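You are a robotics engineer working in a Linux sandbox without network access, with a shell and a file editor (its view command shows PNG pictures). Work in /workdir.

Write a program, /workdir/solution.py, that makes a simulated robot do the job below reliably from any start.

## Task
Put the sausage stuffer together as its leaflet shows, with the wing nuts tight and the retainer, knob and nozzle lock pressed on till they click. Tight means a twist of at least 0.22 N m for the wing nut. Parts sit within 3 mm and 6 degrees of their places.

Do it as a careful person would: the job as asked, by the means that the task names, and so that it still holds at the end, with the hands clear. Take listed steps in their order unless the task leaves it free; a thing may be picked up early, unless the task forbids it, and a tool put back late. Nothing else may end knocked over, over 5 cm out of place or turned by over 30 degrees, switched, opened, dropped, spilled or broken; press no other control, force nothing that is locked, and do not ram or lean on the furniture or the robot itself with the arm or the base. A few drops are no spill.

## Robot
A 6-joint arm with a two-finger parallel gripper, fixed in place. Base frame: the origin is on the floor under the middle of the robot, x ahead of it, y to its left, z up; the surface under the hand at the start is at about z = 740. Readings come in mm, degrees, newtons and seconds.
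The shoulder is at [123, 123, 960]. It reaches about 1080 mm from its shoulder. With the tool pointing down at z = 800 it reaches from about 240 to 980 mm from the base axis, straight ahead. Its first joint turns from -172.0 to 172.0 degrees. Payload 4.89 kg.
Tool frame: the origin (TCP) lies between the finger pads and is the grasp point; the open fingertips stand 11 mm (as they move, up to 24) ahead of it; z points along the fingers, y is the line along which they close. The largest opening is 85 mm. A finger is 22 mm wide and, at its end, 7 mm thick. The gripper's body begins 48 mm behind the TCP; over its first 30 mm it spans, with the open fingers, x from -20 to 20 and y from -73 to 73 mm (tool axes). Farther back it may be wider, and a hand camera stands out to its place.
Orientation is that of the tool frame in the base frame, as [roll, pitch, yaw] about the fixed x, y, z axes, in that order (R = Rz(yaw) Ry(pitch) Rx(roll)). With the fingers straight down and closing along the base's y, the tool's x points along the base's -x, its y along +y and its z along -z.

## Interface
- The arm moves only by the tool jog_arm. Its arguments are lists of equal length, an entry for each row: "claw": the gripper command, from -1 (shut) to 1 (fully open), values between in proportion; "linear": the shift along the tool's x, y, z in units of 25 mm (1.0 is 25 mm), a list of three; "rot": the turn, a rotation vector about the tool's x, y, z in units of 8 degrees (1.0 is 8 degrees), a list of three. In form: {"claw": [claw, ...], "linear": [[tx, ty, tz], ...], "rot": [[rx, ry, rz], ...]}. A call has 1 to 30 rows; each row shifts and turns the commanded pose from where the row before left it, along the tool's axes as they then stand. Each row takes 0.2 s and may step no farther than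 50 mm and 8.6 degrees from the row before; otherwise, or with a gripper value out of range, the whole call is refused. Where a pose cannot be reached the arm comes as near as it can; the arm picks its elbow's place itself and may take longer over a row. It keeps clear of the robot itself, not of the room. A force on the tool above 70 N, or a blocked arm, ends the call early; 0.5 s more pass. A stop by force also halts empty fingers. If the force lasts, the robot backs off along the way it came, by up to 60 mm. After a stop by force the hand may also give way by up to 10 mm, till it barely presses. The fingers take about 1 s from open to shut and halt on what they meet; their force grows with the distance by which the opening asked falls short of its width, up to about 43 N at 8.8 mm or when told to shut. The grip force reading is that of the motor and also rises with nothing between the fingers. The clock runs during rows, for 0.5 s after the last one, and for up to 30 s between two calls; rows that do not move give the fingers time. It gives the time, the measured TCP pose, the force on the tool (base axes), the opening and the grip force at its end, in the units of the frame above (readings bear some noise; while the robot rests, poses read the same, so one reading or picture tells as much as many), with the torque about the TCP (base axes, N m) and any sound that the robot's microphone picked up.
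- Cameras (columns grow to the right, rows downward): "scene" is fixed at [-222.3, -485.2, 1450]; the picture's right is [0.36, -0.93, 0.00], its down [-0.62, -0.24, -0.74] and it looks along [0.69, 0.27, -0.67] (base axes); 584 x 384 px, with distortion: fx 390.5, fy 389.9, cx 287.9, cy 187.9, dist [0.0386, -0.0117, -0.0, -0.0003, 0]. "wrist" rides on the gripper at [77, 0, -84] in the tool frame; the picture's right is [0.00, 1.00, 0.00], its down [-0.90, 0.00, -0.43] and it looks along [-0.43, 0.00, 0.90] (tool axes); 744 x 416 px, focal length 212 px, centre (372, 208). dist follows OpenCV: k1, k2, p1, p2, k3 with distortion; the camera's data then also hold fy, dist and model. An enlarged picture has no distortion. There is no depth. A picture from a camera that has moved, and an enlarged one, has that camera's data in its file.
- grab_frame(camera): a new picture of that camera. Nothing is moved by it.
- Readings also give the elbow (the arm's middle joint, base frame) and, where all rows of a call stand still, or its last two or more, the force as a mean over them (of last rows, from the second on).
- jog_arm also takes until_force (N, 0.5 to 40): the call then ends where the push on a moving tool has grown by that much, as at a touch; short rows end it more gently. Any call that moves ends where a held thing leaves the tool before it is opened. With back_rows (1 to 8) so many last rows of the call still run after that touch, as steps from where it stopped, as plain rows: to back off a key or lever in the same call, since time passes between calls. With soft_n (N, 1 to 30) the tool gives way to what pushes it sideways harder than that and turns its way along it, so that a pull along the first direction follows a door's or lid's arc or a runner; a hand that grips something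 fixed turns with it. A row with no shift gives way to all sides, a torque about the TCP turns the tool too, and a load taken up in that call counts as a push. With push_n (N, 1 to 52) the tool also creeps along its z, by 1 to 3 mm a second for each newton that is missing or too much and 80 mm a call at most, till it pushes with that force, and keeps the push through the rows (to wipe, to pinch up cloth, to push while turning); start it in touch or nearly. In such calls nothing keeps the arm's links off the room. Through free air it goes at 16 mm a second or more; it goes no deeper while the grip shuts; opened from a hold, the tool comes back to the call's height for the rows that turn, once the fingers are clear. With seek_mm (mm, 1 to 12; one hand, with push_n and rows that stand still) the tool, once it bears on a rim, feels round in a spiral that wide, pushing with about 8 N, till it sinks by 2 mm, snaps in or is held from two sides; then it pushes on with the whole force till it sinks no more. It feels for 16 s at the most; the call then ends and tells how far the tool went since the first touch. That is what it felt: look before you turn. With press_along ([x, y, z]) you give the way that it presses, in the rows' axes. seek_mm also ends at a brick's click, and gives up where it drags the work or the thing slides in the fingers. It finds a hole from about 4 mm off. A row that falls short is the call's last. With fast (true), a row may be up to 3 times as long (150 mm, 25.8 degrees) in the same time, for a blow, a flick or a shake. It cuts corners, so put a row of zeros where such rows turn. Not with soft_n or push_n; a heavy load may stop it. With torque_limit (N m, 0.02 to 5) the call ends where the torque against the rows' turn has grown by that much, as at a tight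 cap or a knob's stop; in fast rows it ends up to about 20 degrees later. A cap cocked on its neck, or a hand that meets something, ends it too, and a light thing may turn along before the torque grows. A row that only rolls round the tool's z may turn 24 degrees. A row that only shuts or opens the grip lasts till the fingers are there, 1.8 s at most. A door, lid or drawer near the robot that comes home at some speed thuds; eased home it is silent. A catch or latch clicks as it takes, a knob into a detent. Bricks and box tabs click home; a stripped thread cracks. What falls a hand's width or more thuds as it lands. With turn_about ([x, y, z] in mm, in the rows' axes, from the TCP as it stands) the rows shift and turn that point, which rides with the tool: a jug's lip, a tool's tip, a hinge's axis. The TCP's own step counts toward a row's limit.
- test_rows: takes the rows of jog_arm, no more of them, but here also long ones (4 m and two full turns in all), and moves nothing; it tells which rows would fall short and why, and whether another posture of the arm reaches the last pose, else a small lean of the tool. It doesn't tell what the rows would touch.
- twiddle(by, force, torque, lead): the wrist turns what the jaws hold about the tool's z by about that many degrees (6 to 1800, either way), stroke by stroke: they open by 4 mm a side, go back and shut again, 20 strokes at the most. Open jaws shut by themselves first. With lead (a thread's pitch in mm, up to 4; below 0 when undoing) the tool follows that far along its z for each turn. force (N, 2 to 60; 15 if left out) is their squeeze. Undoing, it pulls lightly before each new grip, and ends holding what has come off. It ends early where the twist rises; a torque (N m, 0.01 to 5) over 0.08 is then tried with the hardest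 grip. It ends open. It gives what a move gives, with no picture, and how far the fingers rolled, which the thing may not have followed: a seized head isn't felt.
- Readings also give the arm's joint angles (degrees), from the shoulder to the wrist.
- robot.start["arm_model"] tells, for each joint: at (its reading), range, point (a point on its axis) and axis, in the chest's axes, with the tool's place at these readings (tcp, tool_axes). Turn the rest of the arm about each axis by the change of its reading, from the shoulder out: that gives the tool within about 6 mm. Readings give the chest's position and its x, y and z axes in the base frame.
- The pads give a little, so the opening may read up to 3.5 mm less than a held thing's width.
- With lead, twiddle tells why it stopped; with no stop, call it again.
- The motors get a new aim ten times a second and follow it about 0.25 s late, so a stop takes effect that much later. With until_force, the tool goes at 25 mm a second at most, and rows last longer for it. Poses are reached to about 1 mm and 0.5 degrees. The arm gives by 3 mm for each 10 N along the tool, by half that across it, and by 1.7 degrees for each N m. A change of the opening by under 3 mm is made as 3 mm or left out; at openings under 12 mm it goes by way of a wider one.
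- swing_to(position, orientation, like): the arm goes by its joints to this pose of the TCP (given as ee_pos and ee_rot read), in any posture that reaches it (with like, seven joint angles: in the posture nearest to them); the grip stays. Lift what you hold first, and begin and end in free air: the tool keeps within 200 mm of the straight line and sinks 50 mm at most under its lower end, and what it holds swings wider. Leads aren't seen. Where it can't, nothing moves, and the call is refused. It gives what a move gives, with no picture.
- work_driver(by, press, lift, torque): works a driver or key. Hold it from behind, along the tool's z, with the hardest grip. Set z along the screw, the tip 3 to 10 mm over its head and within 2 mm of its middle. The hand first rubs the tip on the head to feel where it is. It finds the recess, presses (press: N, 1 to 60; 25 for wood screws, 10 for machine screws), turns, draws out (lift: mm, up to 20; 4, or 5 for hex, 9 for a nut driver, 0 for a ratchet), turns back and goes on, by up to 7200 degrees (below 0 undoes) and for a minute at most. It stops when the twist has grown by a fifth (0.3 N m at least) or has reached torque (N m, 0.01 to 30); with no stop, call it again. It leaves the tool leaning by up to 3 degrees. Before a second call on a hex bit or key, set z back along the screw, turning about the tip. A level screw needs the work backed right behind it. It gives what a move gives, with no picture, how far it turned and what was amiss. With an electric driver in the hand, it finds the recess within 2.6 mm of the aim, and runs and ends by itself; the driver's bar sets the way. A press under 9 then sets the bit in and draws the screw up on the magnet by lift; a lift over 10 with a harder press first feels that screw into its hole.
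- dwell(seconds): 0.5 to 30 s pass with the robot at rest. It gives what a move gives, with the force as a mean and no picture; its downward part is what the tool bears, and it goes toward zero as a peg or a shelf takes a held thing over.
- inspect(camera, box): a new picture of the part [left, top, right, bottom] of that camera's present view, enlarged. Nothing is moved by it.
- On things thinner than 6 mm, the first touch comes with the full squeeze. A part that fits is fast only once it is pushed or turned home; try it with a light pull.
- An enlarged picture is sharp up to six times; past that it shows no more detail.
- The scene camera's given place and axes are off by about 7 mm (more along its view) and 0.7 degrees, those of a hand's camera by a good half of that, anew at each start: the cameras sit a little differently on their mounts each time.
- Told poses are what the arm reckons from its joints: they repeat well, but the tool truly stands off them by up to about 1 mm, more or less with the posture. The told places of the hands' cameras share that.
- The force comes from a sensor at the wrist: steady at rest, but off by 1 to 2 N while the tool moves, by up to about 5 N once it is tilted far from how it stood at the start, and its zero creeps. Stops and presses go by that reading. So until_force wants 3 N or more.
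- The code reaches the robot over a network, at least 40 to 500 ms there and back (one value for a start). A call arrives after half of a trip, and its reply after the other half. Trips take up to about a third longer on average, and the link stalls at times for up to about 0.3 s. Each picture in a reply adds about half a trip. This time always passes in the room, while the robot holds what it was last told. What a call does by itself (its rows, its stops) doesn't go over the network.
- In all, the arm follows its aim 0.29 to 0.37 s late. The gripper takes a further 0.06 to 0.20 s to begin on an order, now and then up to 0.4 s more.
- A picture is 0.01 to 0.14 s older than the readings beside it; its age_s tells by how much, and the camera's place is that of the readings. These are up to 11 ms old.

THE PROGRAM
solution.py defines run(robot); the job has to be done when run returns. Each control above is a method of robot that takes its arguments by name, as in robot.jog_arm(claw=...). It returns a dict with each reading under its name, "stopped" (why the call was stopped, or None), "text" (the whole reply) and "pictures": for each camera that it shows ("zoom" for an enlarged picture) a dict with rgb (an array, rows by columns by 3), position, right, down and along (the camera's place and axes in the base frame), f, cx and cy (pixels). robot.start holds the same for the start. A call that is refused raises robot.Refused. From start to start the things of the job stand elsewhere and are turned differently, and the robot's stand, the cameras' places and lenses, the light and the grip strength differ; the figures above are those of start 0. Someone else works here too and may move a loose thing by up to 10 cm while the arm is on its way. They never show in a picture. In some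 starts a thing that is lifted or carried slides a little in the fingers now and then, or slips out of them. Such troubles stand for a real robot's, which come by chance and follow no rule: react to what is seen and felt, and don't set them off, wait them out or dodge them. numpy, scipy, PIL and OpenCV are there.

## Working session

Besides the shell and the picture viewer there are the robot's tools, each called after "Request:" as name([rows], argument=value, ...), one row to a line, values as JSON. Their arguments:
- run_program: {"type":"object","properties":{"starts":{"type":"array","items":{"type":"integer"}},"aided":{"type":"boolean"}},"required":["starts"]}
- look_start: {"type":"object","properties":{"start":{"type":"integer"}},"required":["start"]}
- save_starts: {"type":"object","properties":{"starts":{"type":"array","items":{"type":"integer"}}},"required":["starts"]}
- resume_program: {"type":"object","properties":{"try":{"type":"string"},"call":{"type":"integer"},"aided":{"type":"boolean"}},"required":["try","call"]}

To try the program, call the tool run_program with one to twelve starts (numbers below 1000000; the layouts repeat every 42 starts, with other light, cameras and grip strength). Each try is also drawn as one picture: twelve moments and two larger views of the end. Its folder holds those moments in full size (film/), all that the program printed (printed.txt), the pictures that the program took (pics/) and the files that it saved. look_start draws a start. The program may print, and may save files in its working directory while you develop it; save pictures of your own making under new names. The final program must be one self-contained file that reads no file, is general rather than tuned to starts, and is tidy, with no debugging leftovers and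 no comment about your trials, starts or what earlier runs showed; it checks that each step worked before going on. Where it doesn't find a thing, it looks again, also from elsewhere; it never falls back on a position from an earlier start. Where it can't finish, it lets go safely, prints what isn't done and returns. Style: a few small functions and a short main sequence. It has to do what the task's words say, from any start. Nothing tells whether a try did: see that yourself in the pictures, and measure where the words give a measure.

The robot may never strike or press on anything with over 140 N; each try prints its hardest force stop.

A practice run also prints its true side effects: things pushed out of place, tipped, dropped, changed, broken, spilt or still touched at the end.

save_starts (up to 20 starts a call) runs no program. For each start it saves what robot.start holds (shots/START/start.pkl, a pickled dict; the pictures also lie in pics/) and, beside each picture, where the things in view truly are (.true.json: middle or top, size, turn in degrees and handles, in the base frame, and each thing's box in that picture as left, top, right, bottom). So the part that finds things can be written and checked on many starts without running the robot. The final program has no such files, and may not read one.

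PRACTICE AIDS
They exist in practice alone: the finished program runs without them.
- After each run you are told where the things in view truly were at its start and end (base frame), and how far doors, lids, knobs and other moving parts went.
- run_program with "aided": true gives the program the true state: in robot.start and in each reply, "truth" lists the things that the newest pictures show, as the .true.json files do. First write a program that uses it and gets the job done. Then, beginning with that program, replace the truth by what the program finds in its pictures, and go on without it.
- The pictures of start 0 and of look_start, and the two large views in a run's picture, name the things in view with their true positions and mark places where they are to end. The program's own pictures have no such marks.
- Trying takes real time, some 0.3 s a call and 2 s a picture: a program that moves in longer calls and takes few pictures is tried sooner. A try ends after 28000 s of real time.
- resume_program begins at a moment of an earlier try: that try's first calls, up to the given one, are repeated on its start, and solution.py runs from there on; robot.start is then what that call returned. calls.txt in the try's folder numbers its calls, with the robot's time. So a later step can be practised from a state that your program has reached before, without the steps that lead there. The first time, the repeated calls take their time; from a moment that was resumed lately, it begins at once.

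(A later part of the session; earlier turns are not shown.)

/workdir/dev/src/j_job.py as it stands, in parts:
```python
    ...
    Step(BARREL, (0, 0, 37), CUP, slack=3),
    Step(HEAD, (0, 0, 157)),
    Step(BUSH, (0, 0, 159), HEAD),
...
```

```bash
cd /workdir/dev; cat src/g_world.py src/h_grasp.py
```

```text
# ---------------------------------------------------------------- keeping clear

class World:
    """What is known to stand on the table. `tried` are tool poses at which the present step has been attempted."""

    def __init__(self):
        self.base, self.mats, self.fixtures, self.parts, self.fitted, self.tried = None, {}, [], [], [], []

    def stand_base(self, base):
        self.base = base
        self.fixtures = [(BASE, base), (LEAFLET, base @ LEAFLET_POSE), (TABLE, raised(base, TABLE_TOP - PLATE_TOP))]

    def loose(self, kind=None):
        return [part for part in self.parts if part not in self.fitted and kind in (None, part.kind)]

    def missing(self):
        return [kind for kind in KINDS if sum(part.kind is kind for part in self.parts) < kind.count]

    def admits(self, part):
        """Whether a part of this kind is missing, and no other is known to be in its place."""
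        return part.kind in self.missing() and not any(part.overlaps(other.shape, other.pose) for other in self.parts)

    def ledges(self):
        """Places on the fitted parts where a dropped one could come to rest."""
        return [carry(part.pose, place) for part in self.fitted for place in LEDGES.get(part.kind, ())]

    def things(self, ignore=()):
        return self.fixtures + [(part.shape, part.pose) for part in self.parts if part not in ignore]

    def rest(self, part):
        """Set a loose part down on what it stands on. Of two ends that are alike, call the upper or nearer one its top."""
        if part.reversible and part.pose[:3, 2] @ (Z - 0.3 * unit(part.centre * [1, 1, 0])) < 0:
            part.swap_ends()
        height = self.landing(part.pose, np.c_[part.shape.skin, 0 * part.shape.skin[:, 0]], self.parts, 2)
        if abs(height) < 2:
            part.pose = raised(part.pose, height)

    def room(self, poses, spheres, ignore=(), limit=15.0):
        """For each pose, the least distance (up to `limit`) between the things and balls that ride with it."""
        poses = np.asarray(poses)
        centres = spheres[:, :3] @ poses[:, :3, :3].transpose(0, 2, 1) + poses[:, None, :3, 3]
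        return self.gaps(centres, spheres[:, 3], ignore, limit).min(1)

    def landing(self, pose, spheres, ignore, span):
        """The height, up to `span` over or under the pose, at which balls that come down with it first touch."""
        heights = np.linspace(span, -span, 41)
        return max(heights[self.room([raised(pose, height) for height in heights], spheres, ignore, 1) <= 0], default=-span)

    def headway(self, pose, spheres, part):
        """How far balls that ride with the pose have to rise to be clear of all but the part."""
        heights = np.arange(0, 320, 4)
        return max(heights[self.room([raised(pose, height) for height in heights], spheres, [part]) < 13], default=-4) + 4

    def gaps(self, centres, radii, ignore=(), limit=15.0):
        gaps, radii = np.full(centres.shape[:-1], float(limit)), np.broadcast_to(radii, centres.shape[:-1])
        for shape, pose in self.things(ignore):
            offsets = centres - carry(pose, shape.centre)
            near = np.einsum("...i,...i", offsets, offsets) < (shape.reach + radii + limit) ** 2
            if near.any():
                gaps[near] = np.minimum(gaps[near], shape.distance(carry(inverse(pose), centres[near])) - radii[near])
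        return gaps


class Pilot:
    """Takes the hand from place to place without touching anything."""

    def __init__(self, arm, world):
        self.arm, self.chain, self.world = arm, arm.chain, world

    def posture(self, pose):
        """Joint angles for the pose if they keep the arm well clear of the robot itself and of all else, or None."""
        joints = self.chain.joints(pose)
        if joints is None or joints[0] < -106 or joints[2] < 14 or not 25 < joints[4] < 146:
            return None
        if (joints < self.chain.limits[:, 0] + 4).any() or (joints > self.chain.limits[:, 1] - 4).any():
            return None
        places = self.chain.links(joints)[1][1:]
        if norm(places[1, :2]) < 265 and places[1, 2] < self.chain.root[2] - 50:
            return None
        centres = np.vstack([np.linspace(a, b, 5) for a, b in zip(places, places[1:])])
        return joints if self.world.gaps(centres, 62).min() > 10 else None

    def within_reach(self, pose):
        """The pose, drawn towards the robot as far as it takes to reach it."""
        inward = unit((self.chain.root - pose[:3, 3]) * [1, 1, 0])
        for distance in range(0, 400, 10):
            joints = self.chain.joints(frame(distance * inward) @ pose)
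            if joints is not None and joints[2] > 16:
                return frame(distance * inward) @ pose
        raise Trouble("a place is out of reach")

    def bulk(self):
        """Balls that fill the hand and outline its load."""
        spheres, load = hand_balls(round(self.arm.gap)), self.arm.load
        if load:
            return np.vstack([spheres, np.c_[carry(self.arm.hold, load.shape.dots[:, :3]), load.shape.dots[:, 3]]])
        return spheres

    def above(self, pose):
        """The lowest pose straight over this one from which the hand is free to move sideways."""
        return raised(pose, self.world.headway(pose, self.bulk(), self.arm.load))

    def route(self, start, end):
        """The lowest clear way from start to end: up, across and down. None if there is none."""
        for level in min(start[2, 3], end[2, 3]) + np.arange(0, 400, 25):
            a, b = (self.within_reach(raised(pose, max(0, level - pose[2, 3]))) for pose in (start, end))
            path = [a, *self.arm.sweep(a, b), end]
            if self.world.room(tween([start, *path], 8), self.bulk(), [self.arm.load]).min() > 10:
                return path
        return None

    def travel(self, end):
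        """Rise clear, go to the pose, which lies in free air, and come to rest there. Returns whether there was a way."""
        start = self.above(self.arm.aim)
        path = self.route(start, end) if self.posture(end) is not None else None
        if path is None or not self.arm.can_follow([start, *path]):
            return False
        if self.arm.follow([start, *path], pause=3)["stopped"]:
            raise Trouble(f"the arm was stopped on its way: {self.arm.reading['stopped']}")
        return True

    def climb(self, pose):
        """Go to a point over the pose that is higher than any loose part can reach, if there is a way."""
        self.travel(self.above(self.within_reach(raised(pose, max(0, MAT_TOP + 250 - pose[2, 3])))))


# ---------------------------------------------------------------- choosing a grip

SLACK = 10


@functools.cache
def grips(kind, pinch):
    """Ways to hold the kind by this pinch: the tool's poses in the part's frame, their costs, and gravity's levers."""
    tip, length, found = fingertip(pinch.width), pinch.high - pinch.low, []
    lines = lattice((-pinch.skew, pinch.skew), [0], np.linspace(pinch.low, pinch.high, 60)).reshape(2, -1, 3)
    heights = np.linspace(pinch.low, pinch.high, 7 if length < 50 else 15)
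    depths = range(4, 9) if pinch.skew else (min(3, length - 0.7), 5, 8, 12)
    middle = carry(inverse(pinch.seat), kind.shape.core)[:, 2].mean()
    for swing, height, offset, depth in itertools.product(range(-174, 181, 6), heights, (-7, 0, 7), depths):
        axes = tool_axes(0, swing)
        grip = frame(height * Z - axes @ (offset, 0, tip - depth), axes)
        across, _, along = np.moveaxis(carry(inverse(grip), lines), 2, 0)
        touch = (np.abs(across) < 10.5) & (tip - 36 < along) & (along < tip)
        if touch.any(1).all():
            cost = pinch.cost + 12 / (length * touch.mean(1).min()) + 4 / (tip - along[touch].mean()) + abs(offset) / 20
            lever = abs(lines[touch, 2].mean() - middle)
            found += [(pinch.seat @ spin(angle) @ grip, cost + pinch.skew * (angle / 9) ** 2, lever) for angle in pinch.headings]
    return [np.array(column) for column in zip(*found)]


def awkwardness(tools, steepest=70):
    """The cost of tool poses that are tilted, or that have one finger higher than the other."""
    tilt, lean = np.degrees(np.arccos(np.clip(-tools[..., 2, 2], -1, 1))), np.degrees(np.arcsin(tools[..., 2, 1].clip(-1, 1)))
    return np.where((tilt < steepest) & (np.abs(lean) < 25), (tilt / 45) ** 2 + (lean / 8) ** 2, np.inf)


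def tightness(world, part, tools, spheres, steepest=70):
    """The cost of tool poses that are awkward, or that bring these balls close to anything but the part."""
    costs = awkwardness(tools, steepest)
    live = costs < np.inf
    if live.any():
        room = world.room(tools[live], spheres, [part], 4)
        costs[live] += np.where(room > 0, 2.5 / (room.clip(0) + 1) - 0.5, np.inf)
    return costs


class Plan:
    """Take a part that lies at `start` with the tool at `pick`, where it is `width` wide, and bring it to `goal`."""

    def __init__(self, cost, width, start, pick, goal):
        self.cost, self.width, self.start, self.pick, self.goal = cost, width, start, pick, goal


def easiest(pilot, part, tools, width, rise, steepest=70, slack=SLACK):
    """The cost and index of the best of these tool poses, each to be reached from `rise` above it."""
    opened, closed = hand_balls(round(width + slack)), hand_balls(round(width))
    costs = tightness(pilot.world, part, tools, np.vstack([opened, closed]), steepest)
    for index in np.flatnonzero(costs < np.inf):
        changes = [inverse(other) @ tools[index] for other in (pilot.arm.aim, *pilot.world.tried)]
        costs[index] += norm(twist(changes[0])) / 600 + 2 * sum(norm(c[:3, 3]) < 25 and norm(twist(c)) < 20 for c in changes[1:])
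    best = np.inf, None
    for index in np.argsort(costs):
        if costs[index] >= best[0]:
            break
        if all(pilot.posture(raised(tools[index], height)) is not None for height in (0, rise + 10)):
            room = pilot.world.room([raised(tools[index], height) for height in range(10, 250, 10)], opened, [part], 10).min()
            if room > 1:
                best = min(best, (costs[index] + 8 / room - 8 / 10, index), key=lambda entry: entry[0])
    return best


def candidates(world, part, pinch, starts, goals, steepest):
    """Grips (least cost in all, own cost, pose) that leave the fingertips room, roughly the best first."""
    poses, costs, levers = grips(part.kind, pinch)
    tips, spheres = tip_balls(pinch.width), hand_balls(round(pinch.width + 2))
    costs = costs + levers * max(norm(starts[0, :2, 2]), norm(goals[0, :2, 2])) / 25
    bounds = costs + awkwardness(starts[:, None] @ poses).min(0) + awkwardness(goals[:, None] @ poses, steepest).min(0)
    order = np.argsort(bounds)[:np.isfinite(bounds).sum()]
    for batch in np.split(order, range(400, len(order), 400)):
        least = costs[batch] + tightness(world, part, starts[:, None] @ poses[batch], tips).min(0)
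        live = least < np.inf
        least[live] += tightness(world, part, goals[:, None] @ poses[batch[live]], tips, steepest).min(0)
        for rank in np.argsort(least)[:np.isfinite(least).sum()]:
            if (part.shape.distance(carry(poses[batch[rank]], spheres[:, :3])) > spheres[:, 3]).all():
                yield least[rank], costs[batch[rank]], poses[batch[rank]]


def plan_grip(pilot, part, goals, steepest=70, pinches=None):
    """The best plan that takes the part to one of the goals, or None. Past the likeliest grips, only samples are tried."""
    starts, goals, plans = np.array(part.kind.variants(part.pose)), np.array(goals), []
    rise = max(40, pilot.world.headway(goals[0], part.shape.dots, part) + 10)
    for pinch in pinches or part.kind.pinches:
        patience = 600
        for least, cost, grip in candidates(pilot.world, part, pinch, starts, goals, steepest):
            patience -= 1 + 3 * len(plans)
            if patience < 0 and plans:
                break
            if all(least < plan.cost for plan in plans) and (patience > 0 or patience % 10 == 0):
                pick_cost, pick = easiest(pilot, part, starts @ grip, pinch.width, 50)
                if pick is None:
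                    continue
                place_cost, place = easiest(pilot, part, goals @ grip, pinch.width, rise, steepest)
                if place is not None:
                    plans.append(Plan(cost + pick_cost + place_cost, pinch.width, starts[pick], starts[pick] @ grip, goals[place]))
    return min(plans, key=lambda plan: plan.cost, default=None)
```

```bash
cd /workdir/dev; cat src/i_hand.py src/ia_search.py
```

```text
# ---------------------------------------------------------------- handling parts

PECKS = [radius * turn(angle * Z)[0] for radius, count in ((0, 1), (1, 6), (2, 10))
         for angle in np.linspace(0, 360, count, endpoint=False)]


class Hand:
    """Looks at parts, picks them up and sets them down.

    `plan` is the plan by which a part was last taken, and `sight` its pose in the fingers as the camera shows it.
    """

    def __init__(self, robot):
        self.arm, self.world, self.plan, self.sight = Arm(robot), World(), None, None
        self.eye, self.pilot = Eye(self.arm), Pilot(self.arm, self.world)

    def picture(self, part):
        blockers = [thing for thing in self.world.things([part]) if thing[0] not in (TABLE, LEAFLET)]
        return self.eye.shoot(part.centre, part.shape.reach + 10, blockers)

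    def hover(self, pose):
        if not self.pilot.travel(self.pilot.above(pose)):
            raise Trouble("there is no clear way for the arm")

    def confirm(self, part):
        """Make sure, as far as it shows from here, that the part has not been moved."""
        view = self.picture(part)
        SEEN("confirm", self, part, refined(part.kind, part.pose, [view], 0), [view])  #dev
        if len(view.visible(part.shape, part.pose)) > 80 and refined(part.kind, part.pose, [view], 0).score < 0.4:
            raise Lost(part, "has been moved")

    def visit(self, pose):
        """Bring the empty hand over the pose. It comes from high up, and first looks at the taller parts round about."""
        if norm((pose - self.arm.aim)[:2, 3]) > 100:
            self.pilot.climb(self.arm.aim)
            self.pilot.climb(pose)
            for part in self.world.loose():
                if part.centre[2] > MAT_TOP + 15 and norm((part.centre - pose[:3, 3])[:2]) < 200:
                    self.confirm(part)
        self.hover(pose)

    def locate(self, part, least=0.55):
        """Bring the part's pose up to date, looking from where the hand is and from either side of that."""
        self.arm.open_to(85)
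        home, views = self.arm.aim, []
        for shift in np.outer((60, -60, 0), unit(home[:3, 1] * [1, 1, 0])):
            if self.pilot.travel(self.pilot.above(frame(shift) @ home)):
                views.append(self.picture(part))
        seen = relocated(part, views)
        SEEN("locate", self, part, seen, views)  #dev
        if seen.score < least:
            raise Lost(part, "is not where it should be")
        part.pose, part.score = seen.pose, seen.score

    def review(self, part, least=0.55):
        """Go to a part and locate it, from the front if the arm gets there."""
        poses = [viewpoint(part.centre, heading(self.world.base[:3, 1]) + yaw, pitch, 150)
                 for pitch in (30, 55, 10) for yaw in (0, 45, -45)]
        self.visit(max(poses, key=lambda pose: self.pilot.posture(self.pilot.above(pose)) is not None))
        self.locate(part, least)

    def sighting(self):
        """The held part's pose in the tool's frame, as the camera shows it."""
        arm, part = self.arm, self.arm.load
        if part.kind.soft:
            part.shape = part.kind.shape.squashed(min(1, arm.gap / self.plan.width))
        view = self.picture(part)
        slides = lattice(range(-8, 9), [0], range(-8, 9), [0], range(-15, 16, 3), [0]).reshape(-1, 3) @ arm.pose[:3, :3].T
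        starts = arm.pose @ self.sight, best_match(part.shape, [part.pose], slides.reshape(-1, 6), [view])[1]
        fits = [fit(part.shape, pose, [view], (2, 1.2, 0.6, 0.4), (3, 3, 3, 5, 5, 5)) for pose in starts]
        scores = np.array([agreement(part.shape, pose, [view]) for pose in fits]) + (0.05, 0)
        WATCH(self, part, view, inverse(arm.pose) @ fits[scores.argmax()], scores)  #dev
        if scores.max() < 0.55 and arm.reading["finger_force"] < 1:
            raise Lost(arm.unload(), "slipped out of the fingers")
        if scores.max() < 0.55:
            raise Trouble(f"the {part.kind.name} does not sit in the fingers as it should")
        return inverse(arm.pose) @ fits[scores.argmax()]

    def slide(self, seen):
        """The slide between the pads that best explains a sighting, and how much of it (mm) the camera can really see.

        One picture tells little about distance, so a slide is taken to go downward where in doubt.
        """
        shape, down = self.arm.load.shape, self.arm.pose[2, :3] * [1, 0, 1]
        before, after = carry(self.sight, shape.centre), carry(seen, shape.centre)
        ray = unit(before - self.eye.mount[:3, 3])
        likely, noise = 16 * np.outer(down, down) + np.diag([2, 0, 2]), 3 * np.outer(ray, ray) + 0.05 * np.eye(3)
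        shift = likely @ np.linalg.solve(likely + noise, after - before)
        slide = frame(before + shift, turn(twist(seen @ inverse(self.sight)) * Y)) @ frame(-before)
        core = carry(self.sight, shape.core)
        LOG(f"     slid {np.percentile(norm(np.cross(carry(slide, core) - core, ray)), 80):.1f}", shift.round(1), twist(slide)[1].round(1))  #dev
        return slide, np.percentile(norm(np.cross(carry(slide, core) - core, ray)), 80)

    def watch(self):
        """Look at the held part, and allow for it if it has slid. Returns whether it has."""
        slide, extent = self.slide(self.sighting())
        if extent > 1:
            self.arm.hold, self.sight = slide @ self.arm.hold, slide @ self.sight
            self.arm.load.pose = self.arm.pose @ self.arm.hold
        return extent > 1

    def reach(self, pose, gap):
        """Come straight down to the pose with the fingers at this opening."""
        arm = self.arm
        arm.open_to(gap)
        if arm.follow([raised(pose, 4)], stride=5, until_force=5)["stopped"]:
            raise Trouble("the fingers met something on their way down")
        arm.shift(pose[:3, 3] - arm.pose[:3, 3], stride=2, pause=2)
        arm.settle(pose[:3, 3])

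    def take(self, part, plan):
        """Grip the part as planned and lift it."""
        arm, self.plan = self.arm, plan
        self.hover(plan.pick)
        self.confirm(part)
        self.reach(plan.pick, plan.width + SLACK)
        floor = self.world.landing(plan.pick, tip_balls(plan.width + SLACK), [part], 5.5)
        if part.kind in SLIGHT and floor > -5.5:
            arm.shift((floor - 2) * Z, stride=1, until_force=4)
        arm.grip(plan.width)
        LOG("  at pick", round(floor, 1), arm.pose[:3, 3] - plan.pick[:3, 3], arm.reading["wrist_force"], arm.gap, arm.reading["finger_force"])  #dev
        if not part.kind.soft and abs(arm.gap - plan.width) > 3.5:
            raise Trouble(f"the fingers did not get hold of the {part.kind.name}")
        hold = inverse(arm.pose) @ plan.start
        hold[1, 3] = (inverse(plan.pick) @ plan.start)[1, 3]
        arm.load, arm.hold, self.sight = part, hold, hold
        arm.follow([], pause=1)
        seen = self.sighting()
        if self.slide(seen)[1] > 3:
            raise Trouble(f"the {part.kind.name} gave way as it was gripped")
        self.sight = seen
        if arm.follow([raised(arm.aim, 15)], stride=5, until_force=20)["stopped"]:
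            raise Trouble(f"the {part.kind.name} does not come free")
        self.hover(arm.aim)
        self.watch()

    def bring(self, goal):
        """Carry the held part until it is over the goal."""
        for _ in range(4):
            self.hover(goal @ inverse(self.arm.hold))
            if not self.watch():
                return
        raise Trouble(f"the {self.arm.load.kind.name} keeps sliding in the fingers")

    def descend(self, place):
        """Lower the held part's origin on to the place, or until it meets something. Returns how far it stays above."""
        arm, part = self.arm, self.arm.load
        force = 10 if part.kind in SLIDING else 4
        for _ in range(8):
            height = part.pose[2, 3] - place[2]
            arm.settle(place + height * Z, arm.hold[:3, 3])
            leg = height + 1 if height < 25 else min(height - 12, 58)
            if arm.follow([raised(arm.aim, -leg)], stride=2, until_force=force)["stopped"] or height < 25:
                break
        LOG("  lower", round(part.pose[2, 3] - place[2], 1), "at", carry(inverse(self.world.base), part.pose[:3, 3]).round(1), "off", part.pose[:2, 3] - place[:2], arm.reading["wrist_force"], bool(arm.reading["stopped"]), arm.gap, arm.reading.get("heard"))  #dev
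        return part.pose[2, 3] - place[2]

    def feel(self, place):
        """Let the wrist feel round with the held part until that sinks. Returns how far it stays above the place."""
        arm = self.arm
        arm.follow([], pause=3, push_n=8, seek_mm=3, press_along=(-arm.pose[2, :3]).tolist())
        LOG("  feel", round(arm.load.pose[2, 3] - place[2], 1), arm.reading["stopped"])  #dev
        return arm.load.pose[2, 3] - place[2]

    def lower(self, goal, slack, snug):
        """Lower the held part to the goal, or as near as the fingertips let it, trying round about where it meets a rim."""
        arm = self.arm
        for count, peck in enumerate(PECKS[:3] if snug else PECKS):
            lift = max(0, self.world.landing(goal @ inverse(arm.hold), tip_balls(arm.gap), [arm.load], 8))
            place = goal[:3, 3] + lift * Z + peck
            if self.descend(place) < slack or snug and self.feel(place) < slack:
                return
            arm.shift(3 * Z)
            if (snug or count % 6 == 0) and self.watch():
                self.bring(goal)
        raise Trouble(f"the {arm.load.kind.name} does not go in")

    def release(self):
        """Open the fingers and rise clear."""
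        arm = self.arm
        if arm.load:
            arm.unload()
            arm.open_to(self.plan.width + SLACK)
        elif arm.reading["finger_force"] > 5:
            arm.open_to(arm.gap + SLACK)
        arm.follow([self.pilot.above(raised(arm.aim, 30))], stride=12)

    def put_back(self):
        """Set the held part down where it came from, if there is one, and let go."""
        arm = self.arm
        if arm.load and norm((arm.load.pose - self.plan.start)[:3, 3]) > 8:
            self.hover(self.plan.start @ inverse(arm.hold))
            arm.follow([raised(self.plan.start, -5) @ inverse(arm.hold)], stride=2, until_force=4)
        self.release()


# ---------------------------------------------------------------- getting to know the table

SURVEYS = [(325, -65), (-325, -65), (0, -45)], [(side * x, y) for side in SIDES for x, y in ((200, -120), (380, 70), (540, -90))]


def spot_base(hand):
    """Rough pose of the base, from either camera and from several places."""
    arm = hand.arm
    arm.follow([raised(arm.pose, max(0, 1100 - arm.pose[2, 3]))], pause=3)
    for toward in (-20, 20, -60, 60):
        for camera in ("wrist", "scene"):
            base = red_plate(View(arm.robot.grab_frame(camera=camera)["pictures"][camera]))
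            if base is not None:
                return base
        hand.pilot.travel(frame(turn(toward * Z) @ (480, 0, 1130), tool_axes(toward)))
    raise Trouble("the stuffer's base is nowhere to be seen")


def measure_base(hand, base):
    """Look at the base from all round, which also shows how the camera sits on the hand."""
    eye, world, views = hand.eye, hand.world, []
    for yaw, pitch, distance, tilt in ((0, 12, 350, -3), (80, 45, 400, 30), (80, 5, 340, 0), (0, 60, 330, 35),
                                       (0, 10, 280, -20), (-80, 5, 340, 0), (-80, 45, 400, 30)):
        world.stand_base(base)
        middle = carry(base, (0, -25, 70))
        if hand.pilot.travel(hand.pilot.within_reach(viewpoint(middle, heading(base[:3, 1]) + yaw, pitch, distance, tilt))):
            views.append(eye.shoot(middle, 135))
            seen = red_plate(views[0]) if len(views) == 1 else None
            if seen is not None:
                base = fit(BASE, seen, views, (10, 6, 3, 2), (20, 20, 2, 0.02, 0.02, 10))
    world.stand_base(eye.calibrate(base, views))
    LOG("base", world.base[:3, 3], np.round([agreement(BASE, world.base, [view]) for view in views], 2))  #dev
    return len(views) > 3 and agreement(BASE, world.base, views) > 0.65


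def lookout(pilot, target, offset):
    """A tool pose that aims the camera at the target from `offset` away, or from nearer the robot if that is out of reach."""
    back, inward = pilot.world.base[:3, 1], unit((pilot.chain.root - target) * [1, 1, 0])
    for eye in target + offset + np.outer(range(0, 400, 20), inward):
        axes = tool_axes(heading(back), heading([offset[2], (target - eye) @ back]) - 10)
        pose = frame(eye - axes @ CAMERA_MOUNT[:3, 3], axes)
        if pilot.posture(pose) is not None:
            break
    return pose


def overlook(hand, x, y):
    """Pictures of the table round a place in the base's frame, from four sides."""
    base, views = hand.world.base, []
    stuffer = [(BASE, base)] + [(part.shape, part.pose) for part in hand.world.fitted]
    hand.pilot.climb(hand.arm.aim)
    hand.arm.open_to(85)
    for aside, back in ((-130, -150), (-130, 90), (130, 90), (130, -150)):
        pose = lookout(hand.pilot, carry(base, (x, y, 0)), base[:3, :3] @ (aside * np.copysign(1, x), back, 350))
        if hand.pilot.travel(hand.pilot.above(pose)):
            targets = [*carry(base, lattice((x - 95, x + 95), (y - 115, y, y + 115), [10]))]
            targets += [carry(base, 170 * Z)] * (x == 0)
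            views += [hand.eye.shoot(target, 90, stuffer) for target in targets]
    return views


def find_mat(world, side, views):
    rough = [world.base @ frame((298 * side, -55, MAT_TOP - PLATE_TOP)) @ spin(yaw) for yaw in range(-6, 7, 2)]
    shifts = lattice(*[range(-30, 31, 2)] * 2, *[[0]] * 4)
    mat = fit(MAT, best_match(MAT, rough, shifts, views)[1], views, (5, 3, 2, 1), (30, 30, 0.1, 0.02, 0.02, 10))
    world.fixtures += [(MAT, mat), (STANDS if side > 0 else RAILS, mat)]
    world.mats[side] = mat


def verify(hand, part):
    """Add a doubtful part to the world if a close look bears it out."""
    hand.world.parts.append(part)
    try:
        hand.review(part, 0.62)
    except Trouble:
        hand.world.parts.remove(part)


def survey(hand, x, y, efforts=(0, 1, 2)):
    """Bring what is known of the loose parts round a place in the base's frame up to date."""
    world, views = hand.world, overlook(hand, x, y)
    if abs(x) > 300 and np.sign(x) not in world.mats:
        find_mat(world, np.sign(x), views)
    for part in world.loose():
        near = best_views(views, part.shape, part.pose)
        if len(near) > 2 and refined(part.kind, part.pose, near, 0).score < 0.45:
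            world.parts.remove(part)
    area = carry(world.base, lattice(np.arange(x - 230, x + 231, 4), np.arange(max(y - 200, -248), y + 171, 4), [-3]))
    for part in identify(world, area, views, efforts):
        if world.admits(part):
            LOG('  doubt', part.kind.name, round(part.score, 2), carry(inverse(world.base), part.centre).round(), round(angle_between(part.pose[:3, 2], Z)))  #dev
            verify(hand, part)


def search(hand, near):
    """Survey the table, beginning near a point, until no part is missing."""
    near = carry(inverse(hand.world.base), near)[:2]
    for x, y in [place for places in SURVEYS for place in sorted(places, key=lambda place: norm(place - near))]:
        if hand.world.missing():
            LOG('  survey', x, y, [kind.name for kind in hand.world.missing()], hand.arm.reading["time"])  #dev
            survey(hand, x, y)
```

```bash
cd /workdir/dev; sed -i 's/Step(HEAD, (0, 0, 157)),/Step(HEAD, (0, 0, 157), slack=14),/' src/j_job.py; grep -n "Step(HEAD" src/j_job.py; python3 names.py; cp -r src src_036; python3 build.py; wc ../solution.py; grep -n "LOG\|SEEN\|WATCH\|#dev\|truth\|open(" ../solution.py; python3 -c "
import ast,sys
ast.parse(open('/workdir/solution.py').read())
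sys.path.insert(0,'/workdir')
import solution; print('ok')"; cat src/d_vision.py src/e_setup.py
```

```text
129:    Step(HEAD, (0, 0, 157), slack=14),
undefined JOB in run
no such attribute: set()
 1783 11150 90120 ../solution.py
ok

# ---------------------------------------------------------------- pictures

class View:
    """One picture, the pose of its camera, and what stands in the way of that camera.

    Masks and coarse matching work on a copy that is shrunk to suit things at `distance`.
    """

    def __init__(self, picture, tool=None, mount=None, blockers=(), distance=1e4):
        self.rgb, self.blockers, self.tool = picture["rgb"], list(blockers), tool
        self.shrink = min(1.0, 1.8 * distance / picture["f"])
        self.fine = cv2.GaussianBlur(self.rgb.astype("u2") * 256, (0, 0), 0.8)
        self.f, self.centre = picture["f"], np.array([picture["cx"], picture["cy"]]) - 0.5
        self.size = np.array(self.rgb.shape[1::-1])
        axes = Rotation.from_matrix(np.array([picture["right"], picture["down"], picture["along"]]).T).as_matrix()
        self.pose, self.station = frame(picture["position"], axes), tuple(np.round(picture["position"]))
        if tool is not None:
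            # The camera's axes are told more finely than the tool's.
            self.tool = frame(tool[:3, 3], axes @ CAMERA_MOUNT[:3, :3].T)
            self.pose = self.tool @ mount

    @property
    def small(self):
        shrunk = cv2.resize(self.rgb.astype("f4"), None, fx=self.shrink, fy=self.shrink, interpolation=cv2.INTER_AREA)
        return cv2.GaussianBlur(shrunk, (0, 0), 0.8)

    def paints(self):
        """A mask for each colour of the kit."""
        red, green, blue = np.log(np.moveaxis(self.small, 2, 0) + 4)
        greenness, warmth = green - (red + blue) / 2, red - blue
        masks = {"red": (warmth > 0.45) & (greenness < -0.1), "yellow": (warmth > 0.45) & (greenness > 0.1),
                 "blue": warmth < -0.5, "grey": (np.abs(warmth) < 0.45) & (np.abs(greenness - 0.02) < 0.11)}
        return {paint: mask.astype("u1") for paint, mask in masks.items()} | {"mirror": np.ones(red.shape, "u1")}

    def grain(self):
        """The way the edges run near each pixel, as vectors of twice their angle, up to 100 long."""
        level = np.log(self.small + 20)
        dx, dy = (cv2.Sobel(level, cv2.CV_32F, k, 1 - k) / 8 for k in (1, 0))
        field = np.dstack([(dx * dx - dy * dy).mean(2), (2 * dx * dy).mean(2)])
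        field = cv2.GaussianBlur(field / (norm(field)[..., None] + 0.015 ** 2), (0, 0), 1.6)
        return np.round(100 * field / np.maximum(norm(field)[..., None], 0.6)).astype("i1")

    def busy(self):
        """A mask of the pixels near sharp edges; shadows are too soft to count."""
        level = np.log(self.small + 20)
        return cv2.dilate((norm(level - cv2.GaussianBlur(level, (0, 0), 2)) > 0.065).astype("u1"), np.ones((7, 7), "u1"))

    def unexplained(self):
        """A mask of the pixels that no known thing accounts for."""
        return np.ones_like(self.busy)

    def pixels(self, local):
        return self.f * local[..., :2] / np.maximum(local[..., 2:], 1e-3) + self.centre

    def locate(self, points):
        return self.pixels(carry(inverse(self.pose), points))

    def frames(self, pixels, margin=3):
        return ((pixels > margin) & (pixels < self.size - 1 - margin)).all(-1)

    def on_level(self, pixels, height):
        """Where the pixels' rays meet a level plane."""
        flat = (np.asarray(pixels, float) - self.centre) / self.f
        rays = np.concatenate([flat, np.ones_like(flat[..., :1])], -1) @ self.pose[:3, :3].T
        return self.pose[:3, 3] + rays * (height - self.pose[2, 3]) / np.minimum(rays[..., 2:], -1e-3)

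    def sample(self, pixels):
        return cv2.remap(self.fine, pixels.astype("f4"), None, cv2.INTER_LINEAR, borderMode=cv2.BORDER_REPLICATE) / np.float32(256)

    def values(self, mask, points):
        """The mask's values at those of the points that lie in the picture, and 0 at the others."""
        return cv2.remap(mask, (self.shrink * self.locate(points))[None].clip(-9, 9e3).astype("f4"), None, cv2.INTER_NEAREST)[0]

    def gather(self, field, local, pivot, changes):
        """A field's values at points in the camera's frame, after each small shift and turn about `pivot`."""
        axes = self.pose[:3, None, :3]
        motions = np.vstack([np.broadcast_to(axes, (3, *local.shape)), np.radians(np.cross(axes, local - pivot))])
        rates = (motions[..., :2] - motions[..., 2:] * local[:, :2] / local[:, 2:]) * self.f / local[:, 2:]
        pixels = changes.astype("f4") @ rates.reshape(6, -1).astype("f4") + self.pixels(local).ravel().astype("f4")
        pixels *= self.shrink
        return cv2.remap(field, pixels.reshape(len(changes), -1, 2), None, cv2.INTER_NEAREST).reshape(len(changes), -1)

    def match(self, shape, pose, changes, paint=None):
        """How well the shape fits the picture's edges and colours after each of the changes (up to 1)."""
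        into, toward = inverse(self.pose) @ pose, unit(carry(inverse(pose), self.pose[:3, 3]) - shape.centre)
        local, _, normals = self.project(shape, pose, shape.facing(tuple(np.round(4 * toward))))
        doubled = np.c_[normals[:, 0] ** 2 - normals[:, 1] ** 2, 2 * normals[:, 0] * normals[:, 1]].astype("f4")
        pivot = carry(into, shape.centre)
        score = self.gather(self.grain, local, pivot, changes) @ doubled.ravel() / (100 * len(local))
        if paint:
            score *= np.minimum(1, 0.3 + self.gather(self.paints[paint], carry(into, shape.core[:24]), pivot, changes).mean(1))
        return score

    def discount(self, shape, pose, filled=True):
        """Account for a known thing, or just for its outline."""
        for solid in shape.solids:
            pixels = self.shrink * self.locate(carry(pose, solid.edges(6)[:, :3]))
            hull = cv2.convexHull(pixels.clip(-1e4, 1e4).astype("i4"))
            cv2.polylines(self.unexplained, [hull], True, 0, 19)
            if filled:
                cv2.fillConvexPoly(self.unexplained, hull, 0)

    def visible(self, shape, pose):
        """Indices of the shape's edge samples that this view would show."""
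        eye = carry(inverse(pose), self.pose[:3, 3])
        points, tangents = shape.outline(eye)
        crosswise = np.abs((unit(eye - points) * tangents).sum(1)) < 0.95
        keep = np.flatnonzero(crosswise & self.frames(self.locate(carry(pose, points))))
        keep = keep[~shape.hides(points[keep], eye)]
        for other, place in self.blockers:
            into = inverse(place) @ pose
            keep = keep[~other.hides(carry(into, points[keep]), carry(into, eye))]
        return keep

    def project(self, shape, pose, pick):
        """Edge samples in the camera's frame, their pixels, and their normals in the picture."""
        into = inverse(self.pose) @ pose
        points, tangents = shape.outline(inverse(into)[:3, 3], pick)
        local, tangents = carry(into, points), tangents @ into[:3, :3].T
        along = unit(tangents[:, :2] - local[:, :2] * tangents[:, 2:] / local[:, 2:])
        return local, self.pixels(local), along[:, ::-1] * [-1, 1]

    def search(self, pixels, normals, reach):
        """Offset along each normal to the likeliest edge within about `reach` pixels, and its strength (0 to 1)."""
        steps = np.arange(-np.ceil(reach) - 2, np.ceil(reach) + 3)
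        lines = pixels[:, None] + steps[:, None] * normals[:, None]
        along = normals[:, None, ::-1] * [-1, 1]
        profile = sum(self.sample(lines + k * along) for k in (-1.5, 0, 1.5)) / 3
        slope = norm(profile[:, 2:] - profile[:, :-2]) / 2
        before, peak, after = slope[:, :-2], slope[:, 1:-1], slope[:, 2:]
        strength = peak ** 2 / (peak + 1.5 + 0.02 * norm(profile[:, 2:-2])) ** 2 * ((peak >= before) & (peak > after))
        offset = steps[2:-2] + np.clip(0.5 * (after - before) / np.maximum(2 * peak - before - after, 1e-6), -1, 1)
        best = np.arange(len(pixels)), (strength * np.exp(-(offset / reach) ** 2)).argmax(1)
        return offset[best], strength[best]


def equations(view, shape, pose, local, normals, offsets):
    """How small shifts and turns of the shape and of the camera, each in its own frame, move edges by `offsets`."""
    pull = view.f / local[:, 2:] * np.c_[normals, -(normals * local[:, :2]).sum(1) / local[:, 2]]
    into = inverse(pose) @ view.pose
    own, lever = pull @ into[:3, :3].T, carry(into, local) - shape.centre
    return np.c_[own, np.radians(np.cross(lever, own)), -pull, -np.radians(np.cross(local, pull)), offsets]


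def edge_equations(view, shape, pose, pick, reach):
    """Weighted equations that take the picked edge samples to the edges found within `reach` pixels."""
    local, pixels, normals = view.project(shape, pose, pick)
    offsets, strength = view.search(pixels, normals, reach)
    weights = np.sqrt(strength / (1 + (2.5 * offsets / reach) ** 2))
    return equations(view, shape, pose, local, normals, offsets) * weights[:, None]


def shift_equations(view, shape, pose):
    """Equations that take the shape to where this view alone shows it, up to 16 mm away."""
    shifts = lattice(range(-16, 17), range(-16, 17), range(-9, 10, 3)) @ view.pose[:3, :3].T
    seen = fit(shape, best_match(shape, [pose], np.hstack([shifts, 0 * shifts]), [view])[1], [view], (2, 1))
    pick = view.visible(shape, pose)
    local, pixels, normals = view.project(shape, pose, pick)
    return equations(view, shape, pose, local, normals, ((view.project(shape, seen, pick)[1] - pixels) * normals).sum(1))


def nudged(pose, change, centre=0 * Z):
    """The pose shifted and turned (about `centre`) in its own frame."""
    return pose @ frame(centre + change[:3], turn(change[3:6])) @ frame(-centre)


def solve(rows, drift, spread):
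    """Least-squares change, held by a prior of width `spread` from which the estimate is `drift` away."""
    a, b, stiffness = rows[:, :len(spread)], rows[:, -1], 1 / np.square(spread)
    return np.linalg.solve(a.T @ a + np.diag(stiffness), a.T @ b - stiffness * drift)


def fit(shape, pose, views, reaches=(3, 2, 1, 0.6, 0.4), spread=(3, 3, 3, 8, 8, 8)):
    """Bring the shape's edges onto those in the pictures; `reaches` are the search widths in mm."""
    drift = np.zeros(6)
    for reach in reaches:
        picks = [(view, view.visible(shape, pose)) for view in views]
        for _ in range(2):
            rows = [edge_equations(view, shape, pose, pick, max(1.5, reach * view.f / norm(view.pose[:3, 3] - pose[:3, 3])))
                    for view, pick in picks if len(pick)]
            if not rows:
                return pose
            change = solve(np.vstack(rows), drift, spread)
            pose, drift = nudged(pose, change, shape.centre), drift + change
    return pose


def agreement(shape, pose, views):
    """The share (0 to 1) of the shape's visible edges that the pictures bear out, each camera's aim being a little off."""
    marks = [np.zeros(20)]
    for view in views:
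        pick = view.visible(shape, pose)
        if len(pick):
            local, pixels, normals = view.project(shape, pose, pick)
            reach, slack, tries = max(1.2, 0.5 * view.f / local[:, 2].mean()), 0.003 * view.f, []
            for width in (reach + slack, reach, 0):
                offset, strength = view.search(pixels, normals, reach)
                tries.append(np.minimum(strength / 0.4, 1) * (np.abs(offset) < reach))
                if width:
                    offset, strength = view.search(pixels, normals, width)
                    pixels = pixels + solve(np.c_[normals, offset] * strength[:, None], 0, (slack, slack))
            marks.append(max(tries, key=np.sum))
    return np.concatenate(marks).mean()


def best_match(shape, poses, changes, views, paint=None):
    """The best score and pose that come of making one of the changes (in the base frame) to one of the poses."""
    scores = np.array([sum(view.match(shape, pose, changes, paint) for view in views) for pose in poses]) / len(views)
    which, how = np.unravel_index(scores.argmax(), scores.shape)
    back = poses[which][:3, :3].T
    return scores.max(), nudged(poses[which], np.r_[back @ changes[how, :3], back @ changes[how, 3:]], shape.centre)


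def shake(shape, pose, views, paint, spread):
    """Improve a rough pose by ever smaller random changes."""
    for scale in (1, 0.8, 0.6, 0.45, 0.3, 0.2):
        changes = np.vstack([np.zeros(6), RANDOM.normal(size=(1500, 6)) * spread * scale])
        pose = best_match(shape, [pose], changes, views, paint)[1]
    return pose


# ---------------------------------------------------------------- looking

def tool_axes(toward, tilt=0.0):
    """Fingers down with the camera facing the heading `toward`, then swung that way by `tilt`."""
    return turn(toward * Z) @ turn((180 - tilt) * Y)


def viewpoint(target, toward, pitch, distance, tilt=None):
    """Tool pose whose camera sees the target along the heading `toward`, `pitch` away from straight down."""
    axes = tool_axes(toward, pitch - 15 if tilt is None else tilt)
    return frame(target - distance * tool_axes(toward, pitch)[:, 2] - axes @ CAMERA_MOUNT[:3, 3], axes)


class Eye:
    """The hand camera."""

    def __init__(self, arm):
        self.arm, self.mount = arm, CAMERA_MOUNT
        picture = arm.robot.grab_frame(camera="wrist")["pictures"]["wrist"]
        self.f, self.size = picture["f"], np.array(picture["rgb"].shape[1::-1])

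    def shoot(self, target, radius, blockers=()):
        """A picture that is enlarged to hold a ball of this radius round the target."""
        local = carry(inverse(self.arm.pose @ self.mount), target)
        zoom = np.clip(self.size[1] / 2 / (self.f * radius * norm(local) / local[2] ** 2), 1.05, 6)
        half = self.size / 2 / zoom
        middle = np.clip(self.size / 2 + self.f * local[:2] / local[2], half, self.size - half)
        reply = self.arm.robot.inspect(camera="wrist", box=np.r_[middle - half, middle + half].tolist())
        SPY(self, reply)  #dev
        blockers = [(finger_shape(self.arm.gap), self.arm.pose), *blockers]
        return View(reply["pictures"]["zoom"], self.arm.pose, self.mount, blockers, norm(local))

    def calibrate(self, base, views):
        """Find the base's pose and the camera's seat on the hand together. Returns the base's pose."""
        drift, spread = np.zeros(12), (20, 20, 2, 0.02, 0.02, 10, 10, 10, 10, 1, 1, 1)
        for reach in (None, 4, 3, 2, 2, 1.5, 1.5, 1.5):
            rows = [edge_equations(view, BASE, base, view.visible(BASE, base), reach) if reach else
                    shift_equations(view, BASE, base) for view in views]
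            change = solve(np.vstack(rows), drift, spread)
            base, self.mount, drift = nudged(base, change, BASE.centre), nudged(self.mount, change[6:]), drift + change
            for view in views:
                view.pose = view.tool @ self.mount
        return base


def red_plate(view):
    """Rough pose of the base from the largest red patch of its size, or None."""
    red, green, blue = np.moveaxis(view.fine / 256 + 4, 2, 0)
    mask = ((red > 1.65 * green) & (red > 1.65 * blue) & (green < 1.35 * blue)).astype("u1")
    mask = cv2.morphologyEx(mask, cv2.MORPH_CLOSE, np.ones((7, 7), "u1"))
    mask = cv2.morphologyEx(mask, cv2.MORPH_OPEN, np.ones((9, 9), "u1"))
    outlines = cv2.findContours(mask, cv2.RETR_EXTERNAL, cv2.CHAIN_APPROX_NONE)[0]
    for outline in sorted(outlines, key=cv2.contourArea, reverse=True):
        corners = cv2.boxPoints(cv2.minAreaRect(view.on_level(outline[:, 0], PLATE_TOP - 3)[:, :2].astype("f4")))
        short, long = sorted([corners[1] - corners[0], corners[2] - corners[1]], key=norm)
        if 130 < norm(short) < 200 and 195 < norm(long) < 270:
            middle = corners.mean(0)
            back = heading(short * np.sign(short @ middle))
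            return frame([*middle, PLATE_TOP], turn((back - 90) * Z)) @ frame(25 * Y)
    return None
```

```bash
cd /workdir/dev; cat src/f_find.py; cat build.py; cat x_steps.py; cat harness.py
```

```text
# ---------------------------------------------------------------- finding parts

class Part:
    """One part of the kit. It is `reversible` as long as nothing tells its top from its underside."""

    def __init__(self, kind, pose, score=1.0):
        self.kind, self.shape, self.pose, self.score = kind, kind.shape, pose, score
        self.reversible = kind in REVERSIBLE

    @property
    def centre(self):
        return carry(self.pose, self.shape.centre)

    def swap_ends(self):
        """Call its underside its top."""
        self.pose = nudged(self.pose, np.r_[0 * Z, 180 * Y], self.shape.centre)

    def overlaps(self, shape, pose):
        return (shape.distance(carry(inverse(pose) @ self.pose, self.shape.core)) < 0.5).mean() > 0.1


def resting_axes(kind, effort):
    """The ways in which the kind may rest: upright, commonly (effort 1), or at all (effort 2)."""
    step = min(24, np.degrees(5 / kind.shape.reach))
    for tilt in ([0], kind.tilts, range(0, 91 if kind in REVERSIBLE else 181, 30 if kind.symmetry else 15))[effort]:
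        upright = tilt % 180 == 0
        for roll in range(0, kind.symmetry, 30) if effort == 2 and kind.symmetry and not upright else [0]:
            for yaw in np.arange(0, (kind.symmetry or 1) if upright else 360, step):
                yield turn(yaw * Z) @ turn(tilt * X) @ turn(roll * Z)


def best_views(views, shape, pose):
    """From each place of the camera, the view that holds the most of the shape, and holds it nearest to its middle."""
    chosen, core = {}, carry(pose, shape.core[:20])
    shares = {view: view.frames(view.locate(core), 10).mean() for view in views}
    for view in sorted(views, key=lambda view: (-shares[view], np.abs(view.locate(core) / view.size - 0.5).max())):
        if shares[view] > 0.3:
            chosen.setdefault(view.station, view)
    return list(chosen.values())


def likeness(kind, pose, views):
    """How well the pictures bear out a part of this kind at this pose, in outline and colour (0 to 1)."""
    painted = [0.0]
    for view in views:
        core = carry(pose, kind.shape.core)
        painted += list(view.values(view.paints[kind.paint], core)[view.frames(view.locate(core))])
    return agreement(kind.shape, pose, views) * min(1, 0.3 + np.mean(painted))


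def spots(views, area, paint):
    """Places in the area, well apart, where most of the camera's places show sharp edges by that paint."""
    seen, busy = {}, {}
    for view in views:
        mask = view.busy & view.unexplained & cv2.dilate(view.paints[paint], np.ones((7, 7), "u1"))
        seen[view.station] = seen.get(view.station, 0) | view.values(view.unexplained, area)
        busy[view.station] = busy.get(view.station, 0) | view.values(mask, area)
    live, found = area[sum(busy.values()) > np.maximum(0.6 * sum(seen.values()), 1)], []
    near = cdist(live, live, "chebyshev") < 19
    while near.sum(1).max(initial=0) > 5:
        most = near.sum(1).argmax()
        found.append(live[most])
        near &= np.outer(~near[most], ~near[most])
    return found


def proposals(kind, places, views, effort):
    """Rough poses of the kind, the best first and at most one resting near each place."""
    shape, found = kind.shape, []
    changes = lattice(*[np.linspace(-24, 24, 21)] * 2, (-12, -7, -2, 3), [0], [0], [0])
    poses = [frame(axes=axes) @ frame(-point) for axes in resting_axes(kind, effort)
             for point in (shape.spine if effort else [shape.centre])]
    poses = [raised(pose, -carry(pose, shape.skin)[:, 2].min()) for pose in poses]
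    for place in places:
        near = best_views(views, shape, frame(place) @ poses[0])
        if len(near) > 1:
            found.append(best_match(shape, [frame(place) @ pose for pose in poses], changes, near, kind.paint))
    return [pose for score, pose in sorted(found, key=lambda entry: -entry[0]) if score > 0.2]


def refined(kind, pose, views, tries=3):
    """The part that fits the views best near a rough pose."""
    shape, tilt, parts = kind.shape, min(12, 300 / kind.shape.reach), []
    for attempt in range(tries + 1):
        start = shake(shape, pose, views, kind.paint, (2, 2, 3, tilt, tilt, tilt)) if attempt else pose
        fitted = fit(shape, start, views, (2, 1.2, 0.6), (3, 3, 3, 5, 5, 5))
        parts.append(Part(kind, fitted, likeness(kind, fitted, views)))
        if parts[-1].score > 0.8:
            break
    if kind in HALF_TURNS:
        axis, pivot = HALF_TURNS[kind]
        turned = nudged(max(parts, key=lambda part: part.score).pose, np.r_[0 * Z, 180 * axis], pivot)
        parts.append(Part(kind, turned, likeness(kind, turned, views)))
    return max(parts, key=lambda part: part.score)


def relocated(part, views):
    """The part as the views show it near its last known pose; standing level, unless a tilt fits them better."""
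    free, top, levels = refined(part.kind, part.pose, views), 2 * part.shape.centre[2] * Z, []
    tilt = angle_between(free.pose[:3, 2], Z)
    if tilt > 11:
        return free
    for pose, pivot in ((free.pose, 0 * Z), (free.pose, top), (part.pose, top)):
        start = frame(carry(pose, pivot) - pivot, turn(heading(pose[:3, 0]) * Z))
        pose = fit(part.shape, start, views, (2, 1.2, 0.6), (3, 3, 3, 0.001, 0.001, 5))
        levels.append(Part(part.kind, pose, likeness(part.kind, pose, views)))
    level = max(levels, key=lambda level: level.score)
    return level if level.score > free.score - (0.15 if tilt < 2.5 else 0.03) else free


def identify(world, area, views, efforts):
    """Add to the world those of its missing parts that the views show clearly. Returns doubtful ones, the best first."""
    doubtful = []
    for view in views:
        for shape, pose in world.things() + view.blockers[:1]:
            if shape not in (STANDS, RAILS):
                view.discount(shape, pose, filled=shape not in (MAT, TABLE, BASE))
        view.blockers += [(part.shape, part.pose) for part in world.loose()]
    for effort in efforts:
        kinds = [kind for kind in world.missing() if effort != 1 or kind.tilts != (0,)]
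        places = {paint: spots(views, area, paint) + world.ledges() * (effort == 2) for paint in {kind.paint for kind in kinds}}
        found = [refined(kind, pose, best_views(views, kind.shape, pose))
                 for kind in kinds for pose in proposals(kind, places[kind.paint], views, effort)[:2 * kind.count + effort]]
        for part in sorted(found, key=lambda part: -part.score):
            if part.score > 0.72 and world.admits(part):
                world.parts.append(part)
                LOG('  found', effort, part.kind.name, round(part.score, 2), carry(inverse(world.base), part.centre).round(), round(angle_between(part.pose[:3, 2], Z)))  #dev
                for view in views:
                    view.discount(part.shape, part.pose)
                    view.blockers.append((part.shape, part.pose))
        doubtful += [part for part in found if part.score > 0.48]
    return sorted(doubtful, key=lambda part: -part.score)
import sys,glob
src=''.join(open(p).read() for p in sorted(glob.glob('/workdir/dev/src/*.py'))).rstrip('\n')+'\n'
if len(sys.argv)>1:
    R=None
    if len(sys.argv)>3:
        import pickle
        d=glob.glob(f'/workdir/runs/{sys.argv[2]}*')[0];R=pickle.load(open(f'{d}/state{sys.argv[3]}.pkl','rb'))
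        L=[l.split() for l in open(d+'/calls.txt') if l[0].isdigit()]
        print('resume',d,'call',[l[0] for l in L if abs(float(l[1])-R['time'])<.06])
    src+='\n\nRESUME='+repr(R)+'\nCACHE='+open('/workdir/dev/cache.txt').read()+'\n'+open('/workdir/dev/harness.py').read()+'\n'+open(sys.argv[1]).read()
else:
    src=''.join(l for l in src.splitlines(True) if not l.rstrip().endswith('#dev'))
open('/workdir/solution.py','w').write(src)
compile(src,'solution.py','exec')
def run(robot):
    cv2.setNumThreads(1)
    global JOB
    first=0
    try:
        if RESUME: job,first=resumed(robot)
        else:
            JOB=job=Job(robot);job.prepare()
            LOG('missing',[k.name for k in job.world.missing()])
        for k in range(first,17):
            CURRENT[0]=STEPS[k].kind.name
            save_state(job,k);LOG('==',k,STEPS[k].kind.name,job.arm.reading['time'],'cpu',round(time.process_time()));job.install(STEPS[k])
        save_state(job,17);LOG('ALL DONE',job.arm.reading['time'],'cpu',round(time.process_time()))
    except Exception: traceback.print_exc()
    JOB.withdraw()
    LOG('\n'*3+' '*3000)
import pickle, time, traceback
np.set_printoptions(suppress=True,linewidth=200,precision=2)
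KIND={k.name:k for k in KINDS}
def cached(robot):
    if RESUME: return RESUME
    return CACHE.get(str(np.round(robot.start['pictures']['scene']['position']).astype(int).tolist()))
def from_cache(robot, world, eye):
    C=cached(robot);eye.mount=np.array(C['mount']);base=np.array(C['base'])
    world.stand_base(base);world.mats={1:np.array(C['mats'][0]),-1:np.array(C['mats'][1])};world.fixtures+=[(MAT,world.mats[1]),(MAT,world.mats[-1]),(STANDS,world.mats[1]),(RAILS,world.mats[-1])]
    world.parts=[Part(KIND[n],np.array(P)) for n,P in C['parts']]
    return base
class _Dump:
    n=0
    def append(s,e):
        s.n+=1
        with open('dump.pkl','ab') as f: pickle.dump(e,f)
DUMP=_Dump()
def LOG(*a): print(*a,flush=True)
def pack(v): return dict(jpg=cv2.imencode('.jpg',v.rgb,[cv2.IMWRITE_JPEG_QUALITY,97,cv2.IMWRITE_JPEG_SAMPLING_FACTOR,cv2.IMWRITE_JPEG_SAMPLING_FACTOR_444])[1],f=v.f,centre=v.centre,pose=v.pose,tool=v.tool,shrink=v.shrink)
def delta(a,b,tool,shape):
    R=tool[:3,:3]; return np.r_[R.T@(carry(b,shape.centre)-carry(a,shape.centre)), R.T@np.degrees(np.cross(a[:3,2],b[:3,2]))].round(1)
def SEEN(tag,hand,part,seen,views):
    LOG(f'  #{DUMP.n} {tag} {part.kind.name} {seen.score:.2f} moved',(seen.centre-part.centre).round(1),'tilt',round(angle_between(seen.pose[:3,2],Z),1),'at',carry(inverse(hand.world.fixtures[0][1]),seen.pose[:3,3]).round(1),TRUE(hand,seen))
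    DUMP.append((tag,part.kind.name,seen.pose,hand.arm.gap,[pack(v) for v in views]))
def WATCH(hand,part,view,seen,scores):
    T=hand.arm.pose
    LOG(f'  #{DUMP.n} watch',scores.round(2),delta(T@hand.sight,T@seen,T,part.shape),'gap',hand.arm.gap,hand.arm.reading['finger_force'],TRUE(hand,part))
    DUMP.append(('watch',part.kind.name,T@seen,hand.arm.gap,[pack(view)]))
_last={}
def SPY(eye,reply):
    eye.last=reply
    for u in reply.get('truth',[]):
        n=u['name'];c=np.array(u['centre']);old=_last.setdefault(n,[])
        if all(norm(c-o)>4 for o in old):
            if len(old)>=(KIND[n].count if n in KIND else 1) and n!=CURRENT[0]: LOG('  !! MOVED',n,old[-1],c,'tilt',u['tilt'],'t',eye.arm.reading['time'],'hand',eye.arm.pose[:3,3].round())
            old.append(c)
CURRENT=[None]
def dump(): pass

def save_state(job,k):
    r=lambda P:np.round(P,6).tolist();w=job.world
    pickle.dump(dict(step=k,time=job.arm.reading['time'],claw=job.arm.claw,base=r(w.base),mount=r(job.hand.eye.mount),mats=[r(w.mats[1]),r(w.mats[-1])],load=(w.parts.index(job.arm.load),r(job.arm.hold)) if job.arm.load else None,parts=[(p.kind.name,r(p.pose)) for p in w.parts],fitted=[w.parts.index(p) for p in w.fitted]),open(f'state{k}.pkl','wb'))
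def resumed(robot):
    job=Job(robot);from_cache(robot,job.world,job.hand.eye);C=cached(robot)
    job.world.fitted=[job.world.parts[i] for i in C.get('fitted',[])];job.arm.claw=C.get('claw',1.)
    if C.get('load'): job.arm.load=job.world.parts[C['load'][0]];job.arm.hold=np.array(C['load'][1])
    global JOB;JOB=job
    return job,C.get('step',0)
def TRUE(hand,part):
    T=[u for u in hand.eye.last.get('truth',[]) if u['name']==part.kind.name]
    if not T: return 'unseen'
    u=min(T,key=lambda u:norm(np.array(u['centre'])-part.centre))
    return f"TRUE-est {(np.array(u['centre'])-part.centre).round(1)} tilt {u['tilt']}/{angle_between(part.pose[:3,2],Z):.0f}"
```

```bash
cd /workdir/dev; python3 names.py; tail -20 ../solution.py
```

```text
no such attribute: set()
    def withdraw(self):
        """Let go, and take the hand well clear."""
        try:
            self.hand.put_back()
        except self.troubles:
            self.hand.release()
        self.arm.follow([self.pilot.within_reach(raised(self.arm.aim, max(0, 1080 - self.arm.aim[2, 3])))], stride=20)


def run(robot):
    job, done = Job(robot), 0
    try:
        job.prepare()
        for step in STEPS:
            job.install(step)
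            done += 1
        print("The sausage stuffer is put together.")
    except (Stuck, *job.troubles) as trouble:
        print(f"Stopped: {trouble}. Not fitted: {', '.join(step.kind.name for step in STEPS[done:])}.")
    job.withdraw()
```

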